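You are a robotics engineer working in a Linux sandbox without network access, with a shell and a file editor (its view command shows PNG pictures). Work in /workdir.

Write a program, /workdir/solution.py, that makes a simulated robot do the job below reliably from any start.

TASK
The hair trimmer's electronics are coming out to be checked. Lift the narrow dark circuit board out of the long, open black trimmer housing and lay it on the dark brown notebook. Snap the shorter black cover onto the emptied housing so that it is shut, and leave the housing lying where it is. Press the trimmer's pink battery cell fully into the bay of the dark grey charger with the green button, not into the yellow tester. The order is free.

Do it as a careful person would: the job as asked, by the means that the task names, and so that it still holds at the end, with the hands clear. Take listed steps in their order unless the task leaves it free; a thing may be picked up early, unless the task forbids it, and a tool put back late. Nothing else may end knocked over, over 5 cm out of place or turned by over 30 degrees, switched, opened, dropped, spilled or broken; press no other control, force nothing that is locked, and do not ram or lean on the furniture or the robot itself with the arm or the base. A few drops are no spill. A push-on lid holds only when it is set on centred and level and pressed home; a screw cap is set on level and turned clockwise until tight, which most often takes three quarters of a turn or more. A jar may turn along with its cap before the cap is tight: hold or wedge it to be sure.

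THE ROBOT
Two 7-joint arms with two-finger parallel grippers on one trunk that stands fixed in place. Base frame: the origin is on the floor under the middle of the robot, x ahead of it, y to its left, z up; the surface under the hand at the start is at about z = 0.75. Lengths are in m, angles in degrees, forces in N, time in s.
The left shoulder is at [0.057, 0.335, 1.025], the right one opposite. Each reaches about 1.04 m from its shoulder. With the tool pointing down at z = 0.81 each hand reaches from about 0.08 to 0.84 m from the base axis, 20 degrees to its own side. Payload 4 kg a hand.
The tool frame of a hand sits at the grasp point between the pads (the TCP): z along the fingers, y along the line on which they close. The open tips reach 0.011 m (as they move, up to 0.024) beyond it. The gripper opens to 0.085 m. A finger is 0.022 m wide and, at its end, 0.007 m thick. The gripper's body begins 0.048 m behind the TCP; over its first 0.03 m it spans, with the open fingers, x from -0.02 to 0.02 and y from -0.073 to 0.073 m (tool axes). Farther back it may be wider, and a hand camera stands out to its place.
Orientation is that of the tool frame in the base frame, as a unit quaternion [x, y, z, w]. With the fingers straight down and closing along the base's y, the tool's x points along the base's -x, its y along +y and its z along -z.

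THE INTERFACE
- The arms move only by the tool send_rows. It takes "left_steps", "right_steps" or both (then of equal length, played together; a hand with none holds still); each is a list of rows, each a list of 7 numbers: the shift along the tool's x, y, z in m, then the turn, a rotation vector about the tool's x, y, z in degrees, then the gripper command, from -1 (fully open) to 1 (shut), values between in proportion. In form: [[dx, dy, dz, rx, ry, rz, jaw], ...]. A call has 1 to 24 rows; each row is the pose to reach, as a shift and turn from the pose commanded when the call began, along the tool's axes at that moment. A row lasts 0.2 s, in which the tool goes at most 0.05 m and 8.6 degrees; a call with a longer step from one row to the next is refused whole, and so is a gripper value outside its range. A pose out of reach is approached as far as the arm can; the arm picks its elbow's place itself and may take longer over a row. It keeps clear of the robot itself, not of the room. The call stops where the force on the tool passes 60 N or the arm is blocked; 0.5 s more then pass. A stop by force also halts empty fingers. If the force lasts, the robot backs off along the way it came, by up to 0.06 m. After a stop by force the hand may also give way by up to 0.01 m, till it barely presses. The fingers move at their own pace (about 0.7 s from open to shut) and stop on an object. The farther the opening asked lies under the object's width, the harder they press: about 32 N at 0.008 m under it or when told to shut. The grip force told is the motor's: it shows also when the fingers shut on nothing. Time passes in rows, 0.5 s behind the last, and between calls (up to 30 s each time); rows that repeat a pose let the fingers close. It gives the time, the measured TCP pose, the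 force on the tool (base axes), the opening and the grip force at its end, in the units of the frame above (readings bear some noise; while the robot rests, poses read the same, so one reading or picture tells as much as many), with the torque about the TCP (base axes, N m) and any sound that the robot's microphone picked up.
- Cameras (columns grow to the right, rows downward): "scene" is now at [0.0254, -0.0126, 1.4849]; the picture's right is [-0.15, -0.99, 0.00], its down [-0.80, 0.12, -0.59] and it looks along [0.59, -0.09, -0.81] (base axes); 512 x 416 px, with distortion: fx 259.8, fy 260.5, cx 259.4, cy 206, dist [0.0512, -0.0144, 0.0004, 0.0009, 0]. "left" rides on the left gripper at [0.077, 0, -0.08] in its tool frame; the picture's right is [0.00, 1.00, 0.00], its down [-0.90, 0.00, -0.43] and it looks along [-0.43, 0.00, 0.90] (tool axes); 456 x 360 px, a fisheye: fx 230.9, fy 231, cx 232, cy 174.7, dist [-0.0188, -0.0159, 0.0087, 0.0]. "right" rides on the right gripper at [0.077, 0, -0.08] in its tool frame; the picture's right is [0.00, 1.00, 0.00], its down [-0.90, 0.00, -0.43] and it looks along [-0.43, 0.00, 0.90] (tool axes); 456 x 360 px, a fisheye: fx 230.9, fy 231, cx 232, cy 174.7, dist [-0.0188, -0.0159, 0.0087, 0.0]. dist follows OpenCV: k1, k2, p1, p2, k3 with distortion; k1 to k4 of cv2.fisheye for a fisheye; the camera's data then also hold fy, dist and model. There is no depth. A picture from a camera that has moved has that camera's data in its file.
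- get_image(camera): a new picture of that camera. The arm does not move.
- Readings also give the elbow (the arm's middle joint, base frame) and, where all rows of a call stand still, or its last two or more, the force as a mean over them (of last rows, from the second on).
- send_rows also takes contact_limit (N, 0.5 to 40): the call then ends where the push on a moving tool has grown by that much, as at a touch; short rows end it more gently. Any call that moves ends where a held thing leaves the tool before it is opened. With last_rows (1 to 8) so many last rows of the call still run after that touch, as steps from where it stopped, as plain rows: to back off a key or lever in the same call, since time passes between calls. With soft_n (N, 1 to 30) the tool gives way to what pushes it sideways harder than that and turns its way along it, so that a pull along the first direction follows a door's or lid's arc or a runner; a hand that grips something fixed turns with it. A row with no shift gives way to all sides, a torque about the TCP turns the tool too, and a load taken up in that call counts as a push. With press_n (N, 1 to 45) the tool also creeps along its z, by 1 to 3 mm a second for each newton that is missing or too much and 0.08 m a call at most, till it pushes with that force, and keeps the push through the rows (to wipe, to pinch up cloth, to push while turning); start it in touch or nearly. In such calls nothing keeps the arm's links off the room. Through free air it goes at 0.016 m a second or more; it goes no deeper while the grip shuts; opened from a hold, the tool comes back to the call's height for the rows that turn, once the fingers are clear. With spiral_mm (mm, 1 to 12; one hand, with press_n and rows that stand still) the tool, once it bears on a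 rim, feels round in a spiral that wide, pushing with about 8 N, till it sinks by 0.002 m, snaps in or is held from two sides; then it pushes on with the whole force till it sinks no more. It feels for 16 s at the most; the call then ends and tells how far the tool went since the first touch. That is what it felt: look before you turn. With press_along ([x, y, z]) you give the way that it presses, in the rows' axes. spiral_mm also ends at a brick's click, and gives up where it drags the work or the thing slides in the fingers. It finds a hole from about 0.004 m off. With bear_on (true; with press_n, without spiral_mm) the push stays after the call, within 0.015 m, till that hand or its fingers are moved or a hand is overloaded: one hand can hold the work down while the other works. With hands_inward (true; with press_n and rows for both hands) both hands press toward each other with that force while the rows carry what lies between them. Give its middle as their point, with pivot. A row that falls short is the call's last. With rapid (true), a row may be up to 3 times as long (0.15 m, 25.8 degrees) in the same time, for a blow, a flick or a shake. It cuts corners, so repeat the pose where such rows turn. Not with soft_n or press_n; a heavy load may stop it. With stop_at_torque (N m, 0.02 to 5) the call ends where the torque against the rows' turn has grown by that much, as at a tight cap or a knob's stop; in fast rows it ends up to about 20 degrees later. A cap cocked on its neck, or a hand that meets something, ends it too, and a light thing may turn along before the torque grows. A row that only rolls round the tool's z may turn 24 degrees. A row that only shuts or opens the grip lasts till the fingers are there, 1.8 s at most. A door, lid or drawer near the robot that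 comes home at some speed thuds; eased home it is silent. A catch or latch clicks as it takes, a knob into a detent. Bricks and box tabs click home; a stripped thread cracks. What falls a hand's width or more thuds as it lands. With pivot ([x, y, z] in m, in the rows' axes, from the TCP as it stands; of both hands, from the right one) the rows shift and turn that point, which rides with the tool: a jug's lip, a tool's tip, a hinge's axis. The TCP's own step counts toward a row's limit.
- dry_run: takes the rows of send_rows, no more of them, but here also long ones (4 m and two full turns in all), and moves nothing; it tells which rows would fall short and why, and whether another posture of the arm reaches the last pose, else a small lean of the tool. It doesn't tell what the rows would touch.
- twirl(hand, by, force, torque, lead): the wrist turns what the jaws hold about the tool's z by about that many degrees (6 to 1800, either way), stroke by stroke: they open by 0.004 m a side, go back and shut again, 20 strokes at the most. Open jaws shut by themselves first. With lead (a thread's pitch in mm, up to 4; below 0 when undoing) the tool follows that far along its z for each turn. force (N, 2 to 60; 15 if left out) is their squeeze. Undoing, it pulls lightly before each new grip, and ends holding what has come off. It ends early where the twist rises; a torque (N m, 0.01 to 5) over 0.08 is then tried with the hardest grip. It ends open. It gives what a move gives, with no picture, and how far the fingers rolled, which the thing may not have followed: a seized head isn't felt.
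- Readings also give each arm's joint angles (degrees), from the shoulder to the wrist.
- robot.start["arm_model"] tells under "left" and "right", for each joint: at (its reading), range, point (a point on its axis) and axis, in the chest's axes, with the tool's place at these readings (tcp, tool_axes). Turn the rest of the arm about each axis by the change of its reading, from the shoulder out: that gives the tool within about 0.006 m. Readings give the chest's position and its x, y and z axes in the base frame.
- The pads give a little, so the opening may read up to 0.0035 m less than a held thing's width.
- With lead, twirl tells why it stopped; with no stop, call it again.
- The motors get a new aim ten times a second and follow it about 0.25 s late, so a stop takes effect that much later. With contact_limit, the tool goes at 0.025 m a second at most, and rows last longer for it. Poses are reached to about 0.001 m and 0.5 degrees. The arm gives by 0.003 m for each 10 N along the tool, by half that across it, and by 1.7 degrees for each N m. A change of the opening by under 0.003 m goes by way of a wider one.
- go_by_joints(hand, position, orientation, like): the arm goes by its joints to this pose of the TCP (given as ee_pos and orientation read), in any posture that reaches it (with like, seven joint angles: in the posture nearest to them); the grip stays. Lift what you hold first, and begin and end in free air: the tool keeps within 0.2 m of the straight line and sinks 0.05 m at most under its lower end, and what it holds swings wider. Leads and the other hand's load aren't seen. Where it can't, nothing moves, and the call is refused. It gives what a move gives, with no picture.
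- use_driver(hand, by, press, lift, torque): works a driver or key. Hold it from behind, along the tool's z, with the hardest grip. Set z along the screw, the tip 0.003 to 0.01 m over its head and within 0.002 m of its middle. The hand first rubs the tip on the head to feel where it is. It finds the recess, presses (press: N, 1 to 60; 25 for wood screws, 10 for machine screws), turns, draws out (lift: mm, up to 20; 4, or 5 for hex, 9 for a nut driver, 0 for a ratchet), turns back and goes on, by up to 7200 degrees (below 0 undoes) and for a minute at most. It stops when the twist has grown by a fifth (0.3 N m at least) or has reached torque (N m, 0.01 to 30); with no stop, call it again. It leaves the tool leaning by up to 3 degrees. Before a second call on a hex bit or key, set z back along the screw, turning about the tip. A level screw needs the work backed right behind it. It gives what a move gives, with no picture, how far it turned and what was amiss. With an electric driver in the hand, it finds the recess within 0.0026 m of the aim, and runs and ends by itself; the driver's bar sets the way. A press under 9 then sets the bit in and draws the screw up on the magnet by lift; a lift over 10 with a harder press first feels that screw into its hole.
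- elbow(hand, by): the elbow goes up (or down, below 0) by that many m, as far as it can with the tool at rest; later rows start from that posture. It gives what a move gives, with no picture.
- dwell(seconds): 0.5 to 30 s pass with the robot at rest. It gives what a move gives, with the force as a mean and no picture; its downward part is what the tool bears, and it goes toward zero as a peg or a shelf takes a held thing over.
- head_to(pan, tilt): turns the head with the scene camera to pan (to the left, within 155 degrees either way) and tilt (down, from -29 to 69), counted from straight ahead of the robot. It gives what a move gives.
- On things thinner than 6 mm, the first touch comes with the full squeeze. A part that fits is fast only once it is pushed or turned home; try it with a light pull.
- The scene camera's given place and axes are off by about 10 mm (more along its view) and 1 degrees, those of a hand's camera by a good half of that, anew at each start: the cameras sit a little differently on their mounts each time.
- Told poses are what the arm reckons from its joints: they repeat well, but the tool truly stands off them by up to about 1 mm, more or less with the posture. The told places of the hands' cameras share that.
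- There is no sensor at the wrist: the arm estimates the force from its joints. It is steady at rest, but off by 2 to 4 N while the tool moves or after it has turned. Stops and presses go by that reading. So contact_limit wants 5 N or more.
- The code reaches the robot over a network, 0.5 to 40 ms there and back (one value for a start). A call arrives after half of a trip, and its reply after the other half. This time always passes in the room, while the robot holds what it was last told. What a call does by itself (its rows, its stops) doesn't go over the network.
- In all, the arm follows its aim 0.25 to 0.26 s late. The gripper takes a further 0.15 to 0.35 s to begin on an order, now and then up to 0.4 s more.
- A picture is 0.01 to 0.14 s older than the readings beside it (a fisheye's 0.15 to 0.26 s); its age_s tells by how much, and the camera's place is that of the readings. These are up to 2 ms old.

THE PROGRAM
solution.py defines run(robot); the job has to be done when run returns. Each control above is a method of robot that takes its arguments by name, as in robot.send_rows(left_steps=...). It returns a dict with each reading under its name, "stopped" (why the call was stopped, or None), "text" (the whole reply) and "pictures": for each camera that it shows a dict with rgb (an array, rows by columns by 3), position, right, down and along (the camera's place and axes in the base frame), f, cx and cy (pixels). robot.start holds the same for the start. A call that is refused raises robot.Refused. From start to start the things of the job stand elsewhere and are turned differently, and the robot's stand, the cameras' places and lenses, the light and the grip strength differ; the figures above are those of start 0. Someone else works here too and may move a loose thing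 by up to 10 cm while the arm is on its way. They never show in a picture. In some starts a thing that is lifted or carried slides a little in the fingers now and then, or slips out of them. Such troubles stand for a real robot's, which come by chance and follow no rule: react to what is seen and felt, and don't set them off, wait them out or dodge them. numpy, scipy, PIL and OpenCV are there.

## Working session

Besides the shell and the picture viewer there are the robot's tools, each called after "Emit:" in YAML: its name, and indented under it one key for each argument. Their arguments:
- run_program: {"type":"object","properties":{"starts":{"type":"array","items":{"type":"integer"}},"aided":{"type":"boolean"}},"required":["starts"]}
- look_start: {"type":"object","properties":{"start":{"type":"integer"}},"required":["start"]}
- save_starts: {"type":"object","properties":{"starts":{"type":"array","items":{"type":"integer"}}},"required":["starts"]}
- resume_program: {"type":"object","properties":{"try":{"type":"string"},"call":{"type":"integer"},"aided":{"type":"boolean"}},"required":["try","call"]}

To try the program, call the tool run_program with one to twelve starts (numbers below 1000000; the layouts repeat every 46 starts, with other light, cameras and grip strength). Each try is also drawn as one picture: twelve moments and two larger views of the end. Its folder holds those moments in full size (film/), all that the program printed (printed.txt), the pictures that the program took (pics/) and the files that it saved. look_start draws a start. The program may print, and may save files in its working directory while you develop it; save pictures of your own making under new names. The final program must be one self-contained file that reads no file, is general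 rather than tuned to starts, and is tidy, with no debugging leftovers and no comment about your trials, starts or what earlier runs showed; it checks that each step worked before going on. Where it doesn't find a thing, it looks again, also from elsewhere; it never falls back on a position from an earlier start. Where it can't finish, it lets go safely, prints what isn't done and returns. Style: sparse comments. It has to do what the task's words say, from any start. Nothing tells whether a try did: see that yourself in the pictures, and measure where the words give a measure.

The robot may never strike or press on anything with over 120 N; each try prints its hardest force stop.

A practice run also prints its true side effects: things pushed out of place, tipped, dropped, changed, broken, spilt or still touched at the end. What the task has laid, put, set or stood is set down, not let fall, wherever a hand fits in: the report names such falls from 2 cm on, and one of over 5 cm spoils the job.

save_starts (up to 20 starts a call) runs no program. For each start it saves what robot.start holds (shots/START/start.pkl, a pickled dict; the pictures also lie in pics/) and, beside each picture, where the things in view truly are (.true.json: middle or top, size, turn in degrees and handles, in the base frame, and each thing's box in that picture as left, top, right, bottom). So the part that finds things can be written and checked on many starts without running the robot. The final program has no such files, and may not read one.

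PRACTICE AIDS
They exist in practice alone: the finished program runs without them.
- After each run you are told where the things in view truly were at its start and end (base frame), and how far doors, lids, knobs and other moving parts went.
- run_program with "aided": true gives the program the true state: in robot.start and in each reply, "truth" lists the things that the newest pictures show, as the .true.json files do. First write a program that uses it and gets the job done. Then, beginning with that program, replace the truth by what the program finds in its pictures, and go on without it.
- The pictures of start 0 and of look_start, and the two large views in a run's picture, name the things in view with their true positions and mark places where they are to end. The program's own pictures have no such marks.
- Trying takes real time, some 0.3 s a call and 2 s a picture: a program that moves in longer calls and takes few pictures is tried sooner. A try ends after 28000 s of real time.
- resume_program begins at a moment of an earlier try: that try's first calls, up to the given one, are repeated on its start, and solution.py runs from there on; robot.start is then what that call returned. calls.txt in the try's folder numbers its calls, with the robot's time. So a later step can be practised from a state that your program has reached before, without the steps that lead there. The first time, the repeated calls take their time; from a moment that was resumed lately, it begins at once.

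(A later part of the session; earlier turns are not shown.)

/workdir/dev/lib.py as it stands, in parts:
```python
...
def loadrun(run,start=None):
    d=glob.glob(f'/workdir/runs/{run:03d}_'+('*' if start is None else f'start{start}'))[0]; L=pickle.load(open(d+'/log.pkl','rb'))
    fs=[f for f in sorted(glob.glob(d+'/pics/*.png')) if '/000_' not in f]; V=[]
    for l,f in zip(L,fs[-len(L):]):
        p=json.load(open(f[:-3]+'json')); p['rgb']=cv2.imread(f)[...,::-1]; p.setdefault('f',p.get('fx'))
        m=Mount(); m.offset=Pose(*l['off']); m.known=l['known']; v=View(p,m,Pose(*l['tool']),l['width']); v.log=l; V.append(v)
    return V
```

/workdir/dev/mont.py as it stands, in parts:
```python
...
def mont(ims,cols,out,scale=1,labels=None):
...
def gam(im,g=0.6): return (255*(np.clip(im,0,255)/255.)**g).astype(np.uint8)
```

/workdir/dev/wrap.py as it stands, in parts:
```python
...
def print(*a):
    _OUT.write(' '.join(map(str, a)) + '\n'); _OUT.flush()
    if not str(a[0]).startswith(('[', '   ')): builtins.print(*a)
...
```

```bash
cd /workdir; echo ------; cat dev/r13.py; echo ------; cat dev/wrap.py; echo -----; cat dev/cellonly.py; echo ----; cat dev/lib.py; cat dev/rep.sh; cat dev/sv.py; cat dev/ed.py
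```

```text
------
from lib import *
def back(a,z):
    RIM=CHARGER_BACK; BEV=rectangle(-a,a,-a+13.9,a-13.9,z,7,shown="upper")
    return lambda eye:[lo if (lo.points[0]-eye)@lo.outward[0]<0.45*eye[2] else hi for lo,hi in zip(RIM,BEV)]
A=loadrun(41,57); B=loadrun(40,11)
P=Pose([0.6609,0.2824,0.7831],about(Z,172.4)@about(X,14.6))
grip=Pose(np.array([-0.4,0,-0.5])*MM, FINGERS_DOWN.R@about(Z,180))
for a,z in ((49.5,1.6),(50,1),(49,2.5),(50,1.6)):
    M=back(a,z); print(a,z)
    for V,I,h in ((A,(16,17,23,25),26),(B,(14,15,21,23),24)):
        f=Fit([V[i] for i in I],M,P,[15,15,4,15,2,12],about(Z,P.yaw)); f2=Fit([V[i] for i in I[:2]],M,P,[15,15,4,15,2,12],about(Z,P.yaw))
        s=Fit([V[I[3]]],M,f2.pose,[15,15,.5,.15,.15,12],about(Z,P.yaw))
        v=V[h]; g=Fit([v],M,v.tool@grip,(4,0.3,4,0.1,2,0.3),v.tool.R); goal=V[I[3]].tool@local(z=32)
        print('  ',ps(f.pose),f.matches.round(2),(f.shifts[:,0]/MM).round(1),'sw',round(f.swell,2),'| two',(f2.pose.p/MM).round(1),'close',(s.pose.p/MM).round(1),'| expected grip',(goal.inverse()(f2.pose.p)/MM).round(1),'held',(v.tool.inverse()(g.pose.p)/MM).round(1),g.match.round(2))
------


# ---- dev logging
import pickle, time as _time
LOG = []
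def _ps(P): return f"({P.p[0]*1000:.1f} {P.p[1]*1000:.1f} {P.p[2]*1000:.1f}) y{P.yaw:.1f} t{P.tilt:.1f}"
def _rel(P): return f"({P.p[0]*1000:.1f} {P.p[1]*1000:.1f} {P.p[2]*1000:.1f}) r{np.degrees(turn_of(P.R)).round(1).tolist()}"
STATE = dict(calls=0, t=0)
def _hook(cls, name, after):
    f = getattr(cls, name)
    def g(self, *a, **k):
        try: r = f(self, *a, **k)
        except Trouble as e:
            if name != 'view': print(f"[{STATE['calls']} v{len(LOG)-1}] {name} FAILED {e}")
            raise
        m = after(self, r, *a, **k)
        if m: print(f"[{STATE['calls']} v{len(LOG)-1}] {m}")
        return r
    setattr(cls, name, g)
def _read(self, r, reply):
    STATE['calls'] += 1; STATE['t'] = reply.get('time')
    j = STATE.get('j'+self.name, np.array([self.joints] * 2)); STATE['j'+self.name] = np.array([np.minimum(j[0], self.joints), np.maximum(j[1], self.joints)])
    odd = [l for l in reply['text'].splitlines() if 'heard' in l or 'reach' in l or 'itself' in l]
    if reply.get('stopped') or odd: return f"   {self.name} stopped={reply.get('stopped')} {[o[:150] for o in odd]} at {_ps(self.pose)} j {self.joints.round().tolist()}"
_hook(Hand, 'read', _read)
def _view(self, v):
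    STATE['calls'] += 1
    LOG.append(dict(hand=self.name, tool=(v.tool.p, v.tool.R), width=v.opening, off=(self.mount.offset.p, self.mount.offset.R), known=self.mount.known, load=self.load.name if self.load else None))
    if self.load: return f"   grip {self.load.name} {_rel(Pose(self.grip.p, FINGERS_DOWN.R @ self.grip.R))} m{STATE.get('gm', 0):.2f} w{self.width}"
_hook(Hand, 'view', _view)
_hook(Job, 'confirm', lambda s, r, h, t, g, *a: g and f"confirm {t.name} {r} from {_ps(g)} -> {_ps(t.pose) if r else ''} {STATE.get('like')}")
def _sight(s, r, v): STATE['like'] = [round(float(l), 2) for l, p in r[:3]]
_hook(Thing, 'sightings', _sight)
def _fit(s, r, *a, **k): STATE['fit'] = r; STATE['fits'] = STATE.get('fits', [])[-12:] + [r]
_hook(Thing, 'fit', _fit)
def _settled(s, r, *a):
    f = [f for f in STATE['fits'] if f.pose is s.pose][-1]
    return f"   settle {s.name} {_ps(s.pose)} m{f.matches.round(2).tolist()} sh{np.abs(f.shifts).max()*1000:.2f}"
_hook(Thing, 'settle', _settled)
_hook(Thing, 'still_there', lambda s, r, *a: None if r else f"still_there {s.name} NO {_ps(STATE['fit'].pose)} m{STATE['fit'].match:.2f}")
_hook(Fit, 'refine', lambda s, r, *a, **k: STATE.update(cal=s) if k.get('calibrate') else None)
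_hook(Job, 'calibrate', lambda s, r, h: f"calibrate {h.name} {_rel(h.mount.offset)} housing {_ps(s.housing.pose)} m{STATE['cal'].matches.round(2).tolist()} sh{np.abs(STATE['cal'].shifts).max()*1000:.2f} sw{STATE['cal'].swell:.2f}")
_hook(Job, 'pick', lambda s, r, h, t, *a: f"pick {t.name} w{h.width} j {h.joints.round().tolist()}")
_hook(Hand, 'press', lambda s, r, *a, **k: f"press short {r:.1f} heard '{s.heard}' {STATE.pop('trace', '')}")
_hook(Hand, 'unwind', lambda s, r: f"unwind {s.name} {s.joints.tolist()}")
_hook(Hand, 'park', lambda s, r: f"   park {s.name} range {STATE.get('j'+s.name).round().tolist()}")
_hook(Hand, 'lay_down', lambda s, r, g: f"lay_down goal {_ps(g)}")
def _send(s, r, path, touching=False, **k):
    if touching and len(path) == 2: STATE['trace'] = STATE.get('trace', '') + f" {s.pose.p[2]*1000:.1f}:{s.force[2]:.0f}"
_hook(Hand, 'send', _send)
_mg = Hand.measure_grip
def _mg2(self, view):
    _mg(self, view); STATE['gm'] = Fit([view], self.load.held_outline, self.pose @ self.grip, [1e-3] * 6, None, (2,)).match
Hand.measure_grip = _mg2
_mf = misfit
def misfit(thing, seat):
    r = _mf(thing, seat)
    if r[0] < 15: print(f"   misfit {thing.name} {r[0]:.1f} {r[1]:.1f} {_rel(seat.inverse() @ thing.pose)}")
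    return r
import builtins
_OUT = open('log.txt', 'w')
def print(*a):
    _OUT.write(' '.join(map(str, a)) + '\n'); _OUT.flush()
    if not str(a[0]).startswith(('[', '   ')): builtins.print(*a)
_run = run
def run(robot):
    try: _run(robot)
    finally: pickle.dump(LOG, open('log.pkl', 'wb'))
-----

DROP_WHAT = ('cell',)
Job.lay_board = Job.shut_housing = lambda self: None
----
import sys,glob,pickle,json
sys.path.insert(0,'/workdir/dev')
from mont import *
exec(compile(''.join(open(f).read() for f in sorted(glob.glob('/workdir/src/*.py'))),'sol','exec'))
def save(im,p): cv2.imwrite(p,np.ascontiguousarray(im[...,::-1]))
def mkview(pic,mount): return View(pic,mount,Pose(pic['p'],pic['R']),pic['width'])
def mount0():
    he,D,pts=pickle.load(open('/workdir/dev/cal7.pkl','rb')); m=Mount(); m.offset=Pose(he[:3],turn(he[3:6])); m.known=True; return m
def draw(fit,i=0,k=3,crop=True,mask=False):
    v=fit.views[i]; im=cv2.resize(gam(v.rgb*((0.6+0.4*v.clear[...,None]) if mask else 1),0.55),None,fx=k,fy=k,interpolation=cv2.INTER_CUBIC); t=fit.traces[i]
    if not len(t): return im
    at=v.project(fit.pose(t[:,:3])+fit.shifts[i])
    for a,f,m in zip(at,t,fit.misses[i]):
        cv2.circle(im,tuple(((a+.5)*k*4-2).astype(int)),5,(0,255,0) if abs(m)<f[8] else (255,0,0),-1,cv2.LINE_AA,2)
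    if crop:
        c=((at.min(0)+at.max(0))/2*k).astype(int); h=int(np.ptp(at,axis=0).max()*k/2+15*k)
        im=np.pad(im,((h,h),(h,h),(0,0)))[max(c[1],0):max(c[1],0)+2*h,max(c[0],0):max(c[0],0)+2*h]; im=cv2.resize(im,(440,440),interpolation=cv2.INTER_AREA)
    return im
def ps(P): return f"{np.round(P.p*1000,2).tolist()} yaw {P.yaw:.2f} tilt {P.tilt:.2f}"
class _R:
    start={h+k:v for h in('left','right') for k,v in {'_ee_pos':[0,0,0],'_orientation':[0,1,0,0],'_force':[0,0,0],'_grip_width':.085,'_joint angles':[0]*7}.items()}|{'text':''}
def things():
    j=Job(_R); return {k:v for k,v in vars(j).items() if isinstance(v,Thing)}
TN=dict(housing='trimmer housing',cover='trimmer cover',cell='battery cell',charger='cell charger',notebook='dark notebook',board='circuit board')
def loadrun(run,start=None):
    d=glob.glob(f'/workdir/runs/{run:03d}_'+('*' if start is None else f'start{start}'))[0]; L=pickle.load(open(d+'/log.pkl','rb'))
    fs=[f for f in sorted(glob.glob(d+'/pics/*.png')) if '/000_' not in f]; V=[]
    for l,f in zip(L,fs[-len(L):]):
        p=json.load(open(f[:-3]+'json')); p['rgb']=cv2.imread(f)[...,::-1]; p.setdefault('f',p.get('fx'))
        m=Mount(); m.offset=Pose(*l['off']); m.known=l['known']; v=View(p,m,Pose(*l['tool']),l['width']); v.log=l; V.append(v)
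    return V
#!/bin/bash
# usage: rep.sh RUN  -> short digest
for d in /workdir/runs/$1_*; do echo "== $d"; grep -E "FAILED|Setback|Trying|Not done|misfit|press short|stopped=stopped in|out of reach| NO |False|heard: [^s]" $d/log.txt | grep -v "changed by as much" | sed -E "s/heard '.*'.*//; s/; the commanded pose[^[]*//" | cut -c1-${2:-150} | head -${3:-24}; done
from lib import *
V=loadrun(int(sys.argv[1]),int(sys.argv[2])); I=[int(a) for a in sys.argv[3:]]
mont([gam(V[i].rgb,0.7) for i in I],min(3,len(I)),'a.png',1 if len(I)>2 else 1.5,[f'v{i} {V[i].log["hand"]}' for i in I])
def sub(path, old, new, count=1):
    path='/workdir/'+path
    s=open(path).read(); assert old in s, (path, old); open(path,'w').write(s.replace(old,new,count))
```

```bash
cd /workdir; diff keep/src_039/b_vision.py src/b_vision.py; diff keep/src_039/e_hand.py src/e_hand.py; diff keep/src_039/f_job.py src/f_job.py; ls runs | tail -30
```

```text
152,153c152,153
< CHARGER_OUTLINE = [*rectangle(-9.86, 33.89, -21, -3.3, 0), circle(-30.05, -12.2, 1.47, 6, layer="green"),
<                    *rectangle(-51.45, 51.45, -37.44, 37.44, -2.07, 9, shown="upper")]
---
> CHARGER_BACK = rectangle(-51.45, 51.45, -37.44, 37.44, -2.07, 9, shown="upper")
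> CHARGER_OUTLINE = [*rectangle(-9.86, 33.89, -21, -3.3, 0), circle(-30.05, -12.2, 1.47, 6, layer="green"), *CHARGER_BACK]
34a35,37
>     def distance(self, point):
>         return np.linalg.norm(point[:2] - self.shoulder)
> 
36c39
<         return np.linalg.norm(point[:2] - self.shoulder) < 0.72 and point[0] > 0.08
---
>         return self.distance(point) < 0.76 and point[0] > 0.08
92c95
<         if distance > 0.1:
---
>         if distance > 0.1 and self.distance(goal.p) < 0.64:
149c152
<         """A view with the camera at a height above a point, and so far before it."""
---
>         """A view with the camera at a height above a point, and so far before it; far out, the tool leans."""
151a155,156
>         offset = height * Z - before * about(Z, yaw)[:, 0] - R @ self.CAMERA
>         lean = turn(about(Z, self.bearing(point))[:, 1] * min(0, 0.68 - self.distance(point + offset)) / 0.4)
155c160
<             self.travel(Pose(point + height * Z - before * about(Z, yaw)[:, 0] - R @ self.CAMERA, R))
---
>             self.travel(Pose(point, lean) @ Pose(offset, R))
5a6
> BAY_FROM_BEHIND = local(0, -16.8, -31)
27a29,30
>         self.overturned = Thing("overturned charger", CHARGER_BACK, plain, local(z=33), box=(52, 38, -38, 0),
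>                                 slack=(4, 15, 2), sight=(0.18, 0.035), carry=19, play=(4, 0.3, 4, 0.1, 2, 0.3))
233,234c236,237
<     def insert_cell(self, hand):
<         cell, charger = self.cell, self.charger
---
>     def take_cell(self, hand, place):
>         cell = self.cell
241c244
<         hold = self.easiest(hand, holds(-3.8, 0.014, (0, 180)), cell.pose, charger.pose @ BAY)
---
>         hold = self.easiest(hand, holds(-3.8, 0.014, (0, 180)), cell.pose, place)
242a246,249
> 
>     def insert_cell(self, hand):
>         charger = self.charger
>         self.take_cell(hand, charger.pose @ BAY)
253,254c260,279
<     def charge_cell(self):
<         hand, cell, charger = self.prepare(self.left), self.cell, self.charger
---
>     def press_charger_onto_cell(self, hand):
>         """The cord flips an overturned charger back if it is righted, so it is swung about the cord's end instead."""
>         cell, charger = self.cell, self.overturned
>         if charger.pose.R[2, 1] > 0:
>             charger.pose = charger.pose @ local(yaw=180)
>         spot = Pose([*charger.pose.p[:2], TABLE], about(Z, charger.pose.yaw)) @ local(-69, -52, 7, yaw=-90)
>         self.take_cell(hand, spot)
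>         hand.travel((spot @ hand.grip.inverse()).shifted(0.012 * Z))
>         hand.view()
>         hand.lay_down(spot @ hand.grip.inverse())
>         self.examine(hand, cell, hand.pose.yaw)
>         seat = cell.pose @ BAY_FROM_BEHIND.inverse()
>         hold = self.easiest(hand, holds(-15, 0.075, (0, 180)), charger.pose, seat)
>         self.pick(hand, charger, hold, (71, 79), hand.OPEN)
>         for _ in range(2):
>             hand.travel((seat @ hand.grip.inverse()).shifted(0.017 * Z))
>             hand.view()
>         hand.press(seat @ hand.grip.inverse(), 17, start=13, early=99)
>         hand.view()
>         hand.put_back()
256a282,290
>         if charger.pose.R[2, 1] > 0:
>             charger.pose = charger.pose @ local(yaw=180)
>         for yaw in (90, 60):
>             hand.look((charger.pose @ BAY_FROM_BEHIND).p, charger.pose.yaw + yaw, 0.06, 0.17, -35)
> 
>     def charge_cell(self):
>         hand, cell = self.prepare(self.left), self.cell
>         charger = self.find(hand, self.charger, self.overturned)
>         self.examine(hand, charger, hand.yaw_for(charger.pose.p, 110))
258a293,294
>         if charger is self.overturned:
>             return self.press_charger_onto_cell(hand)
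037_start264
037_start266
037_start267
037_start268
037_start270
037_start272
037_start273
037_start274
038_start262
038_start266
038_start275
038_start276
038_start277
038_start278
038_start279
038_start280
039_start1000
039_start1001
039_start1002
039_start1003
039_start1004
039_start1005
039_start1006
039_start1007
040_start11
040_start5
041_start5
041_start57
042_start57
043_start57
```

```bash
cd /workdir; cat runs/040_start11/log.txt | cut -c1-220; ls runs/040_start11; ls shots | head -60 | tr '\n' ' '
```

```text
[4 v-1]    park right range [[-45.0, 2.0, -47.0, 74.0, 1.0, 74.0, 143.0], [-8.0, 31.0, -36.0, 104.0, 22.0, 84.0, 146.0]]
[4 v-1] unwind left [-20.0, 28.0, -48.2, 91.2, 21.8, 70.5, 147.8]
[12 v1] confirm housing True from (371.9 -36.0 745.8) y-87.5 t0.0 -> (373.9 -46.9 745.5) y89.5 t0.0 [1.0, 0.91, 0.77]
[39 v7] calibrate left (-2.4 -2.0 -5.2) r[-0.1, -0.4, -0.1] housing (369.1 -49.9 750.3) y90.1 t0.0 m[0.86, 0.77, 0.83, 0.97, 0.91, 0.94] sh0.56 sw-0.21
[59 v13] confirm overturned charger True from (664.7 271.5 783.3) y-6.7 t6.0 -> (659.8 282.6 782.7) y172.1 t14.7 [0.86, 0.86, 0.0]
[67 v15]    settle overturned charger (659.9 282.3 782.5) y172.1 t14.7 m[0.91, 0.94] sh0.36
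[71 v16] confirm cell True from (259.3 136.1 760.4) y10.8 t0.0 -> (257.0 136.3 758.3) y10.3 t0.2 [1.0, 1.0, 0.5]
[83 v18]    settle cell (257.1 136.3 758.1) y10.0 t0.4 m[1.0, 1.0] sh0.29
[88 v19]    settle cell (257.1 136.1 758.2) y-169.7 t0.6 m[1.0, 1.0, 1.0] sh0.41
[92 v19] pick cell w0.0141 j [35.0, 26.0, -14.0, 137.0, 22.0, 18.0, 102.0]
[97 v20]    grip cell (0.1 0.5 20.6) r[0.9, 0.1, 179.9] m1.00 w0.0141
[98 v20]    left stopped=stopped in row 7 (left hand): the force on the tool changed by as much as was asked; the commanded pose now lies on the row's line, as far along as the tool got [] at (585.3 239.6 778.6) y82.1 t0
[100 v20] lay_down goal (584.8 240.2 777.6) y82.2 t0.6
[113 v22]    settle cell (580.4 240.9 757.7) y-98.3 t0.4 m[1.0, 1.0] sh0.15
[122 v23] pick overturned charger w0.076 j [3.0, 53.0, 13.0, 72.0, -30.0, 60.0, 28.0]
[126 v24]    grip overturned charger (-0.4 0.0 -0.5) r[-0.3, -0.2, 179.8] m1.00 w0.076
[148 v24] press short -5.7 heard ''  799.3:1 799.0:4 798.9:5 798.8:8 798.7:10 797.8:13 797.3:13 795.2:13 794.7:14 787.9:6 787.9:7 787.7:10 787.7:11 787.2:13 786.3:14 785.3:14 782.9:15 782.8:16 782.8:18 782.5:20
[150 v25]    grip overturned charger (-0.4 0.0 -0.5) r[-0.3, -0.2, 179.8] m1.00 w0.076
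[154 v25]    left stopped=stopped in row 9 (left hand): the force on the tool changed by as much as was asked; the commanded pose now lies on the row's line, as far along as the tool got [] at (657.3 283.3 780.6) y172.4 
[156 v25] lay_down goal (657.5 282.8 782.2) y172.2 t14.7
[159 v25]    left stopped=stopped in row 4 (left hand): the force on the tool changed by as much as was asked; the commanded pose now lies on the row's line, as far along as the tool got [] at (635.0 116.1 772.0) y81.9 t
[165 v26]    left stopped=stopped in row 4 (left hand): the force on the tool changed by as much as was asked; the commanded pose now lies on the row's line, as far along as the tool got [] at (733.6 142.8 765.2) y127.2 
[171 v27]    left stopped=stopped in row 4 (left hand): the force on the tool changed by as much as was asked; the commanded pose now lies on the row's line, as far along as the tool got [] at (547.1 167.5 765.2) y36.9 t
[176 v28]    park left range [[-30.0, -2.0, -52.0, 26.0, -38.0, 14.0, -88.0], [81.0, 67.0, 46.0, 138.0, 38.0, 114.0, 150.0]]
[177 v28]    park right range [[-45.0, 2.0, -47.0, 74.0, 1.0, 74.0, 143.0], [-8.0, 31.0, -35.0, 104.0, 22.0, 84.0, 146.0]]
Not done: the cover is not on the housing.
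calls.txt
film
film.png
log.pkl
log.txt
pics
printed.txt
solution.py
0 1 10 103 11 12 13 131 14 15 16 17 18 19 2 20 21 22 23 24 25 26 27 28 29 3 30 31 32 33 34 35 36 37 38 39 4 40 41 42 43 44 45 46 47 48 49 5 50 51 52 53 54 55 56 57 58 59 6 7 
```

View /workdir/runs/040_start11/film.png

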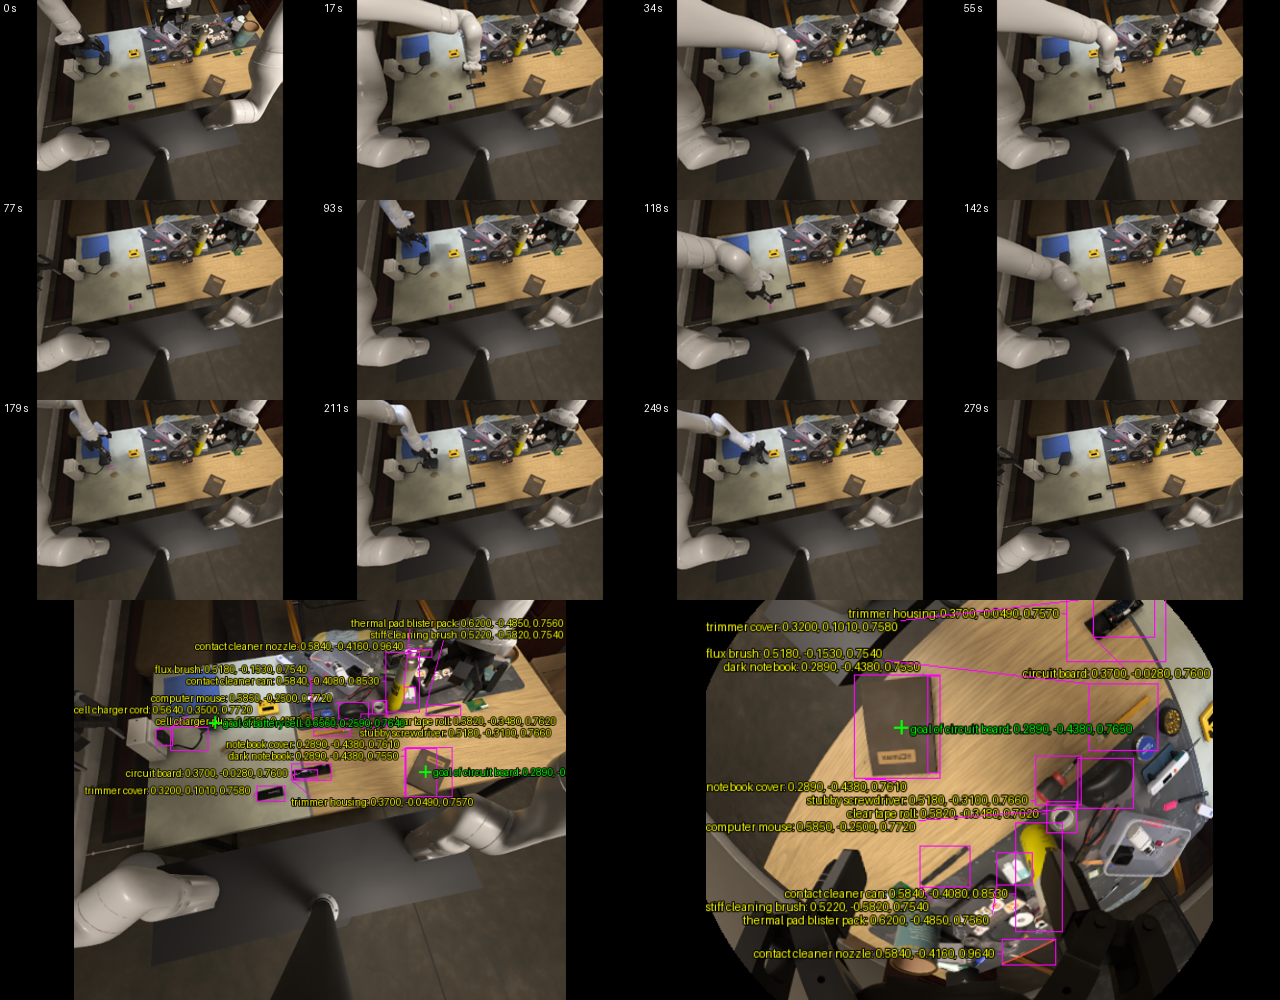

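```bash
cd /workdir; cut -c1-200 runs/041_start5/log.txt | head -90; cat dev/mont.py; ls shots/5/ shots/5/pics
```

```text
[4 v-1]    park right range [[-31.0, 1.0, -35.0, 66.0, 0.0, 74.0, 141.0], [6.0, 35.0, -21.0, 105.0, 19.0, 86.0, 146.0]]
[4 v-1] unwind left [-19.2, 28.1, -47.7, 90.7, 21.7, 70.8, 147.7]
[12 v1] confirm housing True from (414.8 2.3 754.8) y90.2 t0.0 -> (416.6 -1.1 746.7) y90.1 t0.0 [0.97, 0.87, 0.74]
[38 v7] calibrate left (1.0 3.0 -1.9) r[-0.4, 0.3, -0.0] housing (419.6 0.9 750.3) y90.6 t0.1 m[0.9, 0.86, 0.69, 0.98, 0.9, 0.95] sh0.42 sw-0.16
[63 v15] confirm overturned charger False from (783.8 455.8 783.0) y39.0 t15.6 ->  [0.66, 0.66, 0.55]
[64 v15]    left stopped=None ['left hand out of reach, approached as far as the arm can: row 4 (row 4: joint 4 at its end (1 is at the shoulder); short by 0.031 m and 0.0 degrees)'] at (735.3 453.5 1
Setback: the charger is not to be seen.
[81 v20]    park right range [[-31.0, 1.0, -35.0, 66.0, 0.0, 74.0, 141.0], [6.0, 35.0, -21.0, 105.0, 19.0, 86.0, 146.0]]
[81 v20] unwind left [16.5, 36.9, -21.1, 57.9, 12.5, 87.3, 138.4]
[102 v27] confirm overturned charger False from (783.9 455.9 783.1) y38.5 t15.7 ->  [0.03, 0.03, 0.02]
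[103 v27]    left stopped=None ['left hand out of reach, approached as far as the arm can: row 4 (row 4: joint 4 at its end (1 is at the shoulder); short by 0.016 m and 0.0 degrees)'] at (733.4 598.9 
Setback: the charger is not to be seen.
[119 v32]    park right range [[-31.0, 1.0, -35.0, 66.0, 0.0, 74.0, 141.0], [6.0, 35.0, -21.0, 105.0, 19.0, 86.0, 146.0]]
[119 v32] unwind left [18.9, 36.1, -15.9, 58.2, 9.3, 86.9, 140.2]
[137 v38] confirm overturned charger True from (784.1 456.2 783.1) y38.9 t15.9 -> (785.8 451.7 787.0) y39.0 t4.6 [0.75, 0.75, 0.53]
[138 v38]    left stopped=None ['left hand out of reach, approached as far as the arm can: row 12 (row 12: joint 4 at its end (1 is at the shoulder); short by 0.002 m and 3.0 degrees)'] at (770.6 453.
[143 v39]    left stopped=None ['left hand out of reach, approached as far as the arm can: row 12 (row 12: joint 4 at its end (1 is at the shoulder); short by 0.004 m and 6.0 degrees)'] at (765.4 439.
[147 v40]    settle overturned charger (778.0 449.6 784.9) y38.4 t16.9 m[0.77, 0.67] sh0.31
[151 v41] confirm cell True from (496.9 109.6 760.1) y18.2 t0.0 -> (496.5 109.6 759.4) y18.3 t0.1 [1.0, 1.0, 0.5]
[163 v43]    settle cell (496.8 109.9 758.1) y18.4 t0.4 m[1.0, 1.0] sh0.41
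[169 v44]    settle cell (496.8 109.8 758.0) y18.5 t0.3 m[1.0, 1.0, 1.0] sh0.53
[173 v44] pick cell w0.014 j [58.0, 52.0, 54.0, 98.0, -49.0, 57.0, -4.0]
[178 v45]    grip cell (0.4 0.4 19.9) r[-0.5, 0.1, 179.8] m0.77 w0.014
[179 v45]    left stopped=stopped in row 7 (left hand): the force on the tool changed by as much as was asked; the commanded pose now lies on the row's line, as far along as the tool got [] at (757.2 
[181 v45] lay_down goal (756.2 366.7 776.9) y128.6 t0.3
[194 v47]    settle cell (754.8 365.6 757.8) y-53.1 t0.2 m[0.79, 0.78] sh0.25
[203 v48] pick overturned charger w0.076 j [-2.0, 66.0, 37.0, 50.0, -52.0, 67.0, -1.0]
[205 v48]    left stopped=stopped in row 13 (left hand): the held thing left the tool; the commanded pose is now the measured one [] at (773.7 395.6 815.6) y156.2 t5.7 j [-3.0, 76.0, 35.0, 17.0, -39.0
[205 v48] send FAILED the overturned charger slipped out of the fingers
Setback: the overturned charger slipped out of the fingers.
[206 v48]    park right range [[-31.0, 1.0, -35.0, 66.0, 0.0, 74.0, 141.0], [6.0, 35.0, -21.0, 105.0, 19.0, 86.0, 146.0]]
[206 v48] unwind left [-3.4, 75.6, 34.9, 17.2, -39.2, 91.7, 36.8]
[207 v48]    left stopped=None ['left hand out of reach, approached as far as the arm can: row 3 (row 3: joint 4 at its end (1 is at the shoulder); short by 0.033 m and 0.0 degrees)'] at (770.5 396.5 
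[227 v54] confirm overturned charger True from (797.8 432.7 785.0) y24.3 t11.6 -> (786.5 426.1 787.4) y22.1 t0.0 [0.8, 0.8, 0.65]
[228 v54]    left stopped=None ['left hand out of reach, approached as far as the arm can: row 12 (row 12: joint 4 at its end (1 is at the shoulder); short by 0.002 m and 6.0 degrees)'] at (778.0 430.
[236 v56]    settle overturned charger (786.7 426.6 787.7) y22.2 t16.5 m[0.6, 0.91] sh0.22
[245 v58] confirm cell True from (754.8 365.6 757.8) y-53.1 t0.2 -> (698.4 322.9 758.6) y124.4 t0.0 [1.0, 1.0, 0.42]
[257 v60]    settle cell (698.6 322.7 757.7) y124.3 t0.1 m[1.0, 1.0] sh0.28
[262 v61]    settle cell (698.6 322.6 757.7) y-55.7 t0.1 m[1.0, 1.0, 1.0] sh0.39
[266 v61] pick cell w0.014 j [26.0, 76.0, 80.0, 60.0, -73.0, 89.0, 88.0]
[271 v62]    grip cell (0.2 0.5 20.0) r[0.5, -0.1, -179.9] m0.62 w0.014
[272 v62]    left stopped=stopped in row 7 (left hand): the force on the tool changed by as much as was asked; the commanded pose now lies on the row's line, as far along as the tool got [] at (742.6 
[274 v62] lay_down goal (742.7 352.9 777.0) y112.1 t0.3
[287 v64]    settle cell (744.5 353.1 758.0) y-67.5 t0.5 m[1.0, 1.0] sh0.20
[292 v65] still_there overturned charger NO (785.0 425.7 787.0) y22.0 t16.5 m0.73
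[292 v65] pick FAILED the overturned charger has been moved
Setback: the overturned charger has been moved.
[293 v65]    park right range [[-31.0, 1.0, -35.0, 66.0, 0.0, 74.0, 141.0], [6.0, 35.0, -21.0, 105.0, 19.0, 86.0, 146.0]]
[293 v65] unwind left [6.4, 75.3, 74.8, 47.6, -85.3, 86.2, 17.8]
[314 v71] confirm overturned charger True from (790.8 433.9 789.0) y22.4 t14.7 -> (786.5 426.2 787.4) y22.1 t16.3 [0.81, 0.78, 0.78]
[315 v71]    left stopped=None ['left hand out of reach, approached as far as the arm can: row 12 (row 12: joint 4 at its end (1 is at the shoulder); short by 0.002 m and 3.0 degrees)'] at (774.4 431.
[323 v73]    settle overturned charger (786.5 426.7 787.9) y22.1 t16.9 m[0.59, 0.9] sh0.23
[327 v74] confirm cell True from (744.5 353.1 758.0) y-67.5 t0.5 -> (744.5 353.2 758.7) y112.6 t0.0 [1.0, 1.0, 1.0]
[339 v76]    settle cell (744.7 353.1 757.8) y112.7 t0.3 m[1.0, 1.0] sh0.36
[344 v77]    settle cell (744.6 353.1 757.9) y-67.5 t0.4 m[1.0, 1.0, 1.0] sh0.48
[348 v77] pick cell w0.0137 j [17.0, 84.0, 97.0, 42.0, -91.0, 99.0, 93.0]
[351 v78]    grip cell (-0.5 0.4 21.0) r[-0.6, 0.4, 179.7] m0.85 w0.0137
[352 v78]    left stopped=stopped in row 7 (left hand): the force on the tool changed by as much as was asked; the commanded pose now lies on the row's line, as far along as the tool got [] at (741.7 
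[354 v78] lay_down goal (742.7 352.5 778.0) y112.3 t0.4
[367 v80]    settle cell (741.1 352.0 757.7) y-67.4 t0.2 m[1.0, 1.0] sh0.32
[372 v81]    settle overturned charger (786.0 426.6 787.9) y22.1 t16.8 m[0.59, 0.9, 0.74] sh0.95
[376 v81] pick overturned charger w0.076 j [8.0, 81.0, 87.0, 49.0, -98.0, 90.0, 17.0]
[380 v82]    grip overturned charger (-3.6 0.8 0.3) r[-4.2, -0.0, -179.8] m0.92 w0.076
[383 v83]    grip overturned charger (-3.6 0.6 0.5) r[-4.1, -0.0, -179.8] m0.90 w0.076
[399 v83] press short 2.6 heard ''  801.8:-2 801.2:-1 800.3:1 800.1:5 800.0:6 800.0:6 799.6:8 799.3:9 798.4:10 797.5:12 796.2:9 794.8:12 794.3:12 793.3:12 791.6:14
[401 v84]    grip overturned charger (-5.6 0.6 -5.5) r[0.5, -0.0, 180.0] m0.69 w0.076
[405 v84]    left stopped=stopped in row 11 (left hand): the force on the tool changed by as much as was asked; the commanded pose now lies on the row's line, as far along as the tool got [] at (786.7
[407 v84] lay_down goal (786.1 426.5 787.6) y-157.9 t16.8
[409 v84]    left stopped=None ['left hand out of reach, approached as far as the arm can: row 6 (row 6: joint 4 at its end (1 is at the shoulder); short by 0.003 m and 6.0 degrees)'] at (778.4 434.5 
[413 v85] confirm overturned charger False from (780.6 425.0 788.1) y22.2 t17.2 ->  [0.69, 0.69, 0.58]
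[431 v91] confirm overturned charger False from (792.6 431.8 783.0) y13.2 t15.2 ->  [0.23, 0.23, 0.0]
[432 v91]    left stopped=None ['left hand out of reach, approached as far as the arm can: row 4 (row 4: joint 4 at its end (1 is at the shoulder); short by 0.017 m and 0.0 degrees)'] at (729.6 604.7 
[445 v95] confirm overturned charger True from (780.6 425.0 788.1) y22.2 t17.2 -> (785.5 430.3 780.5) y13.9 t17.4 [0.67, 0.54, 0.54]
[446 v95]    left stopped=None ['left hand out of reach, approached as far as the arm can: row 14 (row 14: joint 4 at its end (1 is at the shoulder); short by 0.002 m and 6.0 degrees)'] at (768.6 423.
[454 v97]    settle overturned charger (786.8 427.8 784.9) y13.4 t15.5 m[0.62, 0.73] sh0.32
[455 v97]    left stopped=None ['left hand out of reach, approached as far as the arm can: row 10 (row 10: joint 4 at its end (1 is at the shoulder); short by 0.003 m and 1.0 degrees)'] at (798.3 358.
[456 v97]    left stopped=None ['left hand out of reach, approached as far as the arm can: row 1 (row 1: joint 4 at its end (1 is at the shoulder); short by 0.006 m and 3.0 degrees)'] at (798.1 357.8 
[457 v97]    left stopped=None ['left hand out of reach, approached as far as the arm can: row 1 (row 1: joint 4 at its end (1 is at the shoulder); short by 0.006 m and 3.0 degrees)'] at (797.0 356.7 
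Setback: the left hand does not get there.
[458 v97]    park right range [[-31.0, 1.0, -35.0, 66.0, 0.0, 74.0, 141.0], [6.0, 35.0, -20.0, 105.0, 19.0, 86.0, 146.0]]
[459 v97]    left stopped=None ['left hand out of reach, approached as far as the arm can: row 1 (row 1: joint 4 at its end (1 is at the shoulder); short by 0.012 m and 0.0 degrees)'] at (795.4 357.5 
[461 v97]    park left range [[-23.0, -7.0, -51.0, 2.0, -136.0, 19.0, -107.0], [74.0, 92.0, 142.0, 128.0, 36.0, 117.0, 175.0]]
[462 v97] unwind left [-3.6, 0.2, 6.3, 105.6, -0.1, 74.2, 146.4]
[484 v104] confirm overturned charger True from (787.8 434.9 785.8) y10.9 t15.3 -> (787.6 426.6 785.4) y12.8 t12.6 [0.75, 0.73, 0.73]
[492 v106]    settle overturned charger (786.8 427.7 785.0) y13.4 t15.0 m[0.6, 0.79] sh0.41
[496 v107] confirm cell False from (741.1 352.0 757.7) y-67.4 t0.2 ->  [0.0, 0.0, 0.0]
[498 v107]    left stopped=None ['left hand out of reach, approached as far as the arm can: row 5 (row 5: joint 4 at its end (1 is at the shoulder); short by 0.012 m and 1.0 degrees)'] at (740.8 363.0
[499 v107]    left stopped=None ['left hand out of reach, approached as far as the arm can: row 1 (row 1: joint 4 at its end (1 is at the shoulder); short by 0.009 m and 1.0 degrees)'] at (740.8 361.7
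[500 v107]    left stopped=None ['left hand out of reach, approached as far as the arm can: row 1 (row 1: joint 4 at its end (1 is at the shoulder); short by 0.007 m and 1.0 degrees)'] at (739.8 361.8
[520 v113] confirm cell False from (741.1 352.0 757.7) y-67.4 t0.2 ->  [0.0, 0.0, 0.0]
import sys,pickle,cv2,numpy as np
def mont(ims,cols,out,scale=1,labels=None):
    h,w=ims[0].shape[:2]; h=int(h*scale); w=int(w*scale)
    rows=(len(ims)+cols-1)//cols
    W=np.zeros((rows*h,cols*w,3),np.uint8)
    for i,im in enumerate(ims):
        if im.ndim==2: im=np.dstack([im]*3)
        im=cv2.resize(np.clip(im,0,255).astype(np.uint8),(w,h),interpolation=cv2.INTER_CUBIC)
        if labels: cv2.putText(im,str(labels[i]),(3,14),0,0.5,(255,255,0),1)
        W[i//cols*h:(i//cols+1)*h,i%cols*w:(i%cols+1)*w]=im
    cv2.imwrite(out,W[...,::-1])
def gam(im,g=0.6): return (255*(np.clip(im,0,255)/255.)**g).astype(np.uint8)
shots/5/:
pics
start.pkl

shots/5/pics:
000_left.json
000_left.png
000_left.true.json
000_right.json
000_right.png
000_right.true.json
000_scene.json
000_scene.png
000_scene.true.json
```

```bash
cd /workdir/dev; python - <<'E'
from lib import *
V=loadrun(41,5); W=loadrun(39,1005); A=loadrun(41,57)
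print(len(V),len(W),len(A))
mont([gam(v.rgb,0.7) for v in V[8:20]],4,'a.png',0.85,[f'v{i}' for i in range(8,20)])
E
```

```text
114 71 34
```

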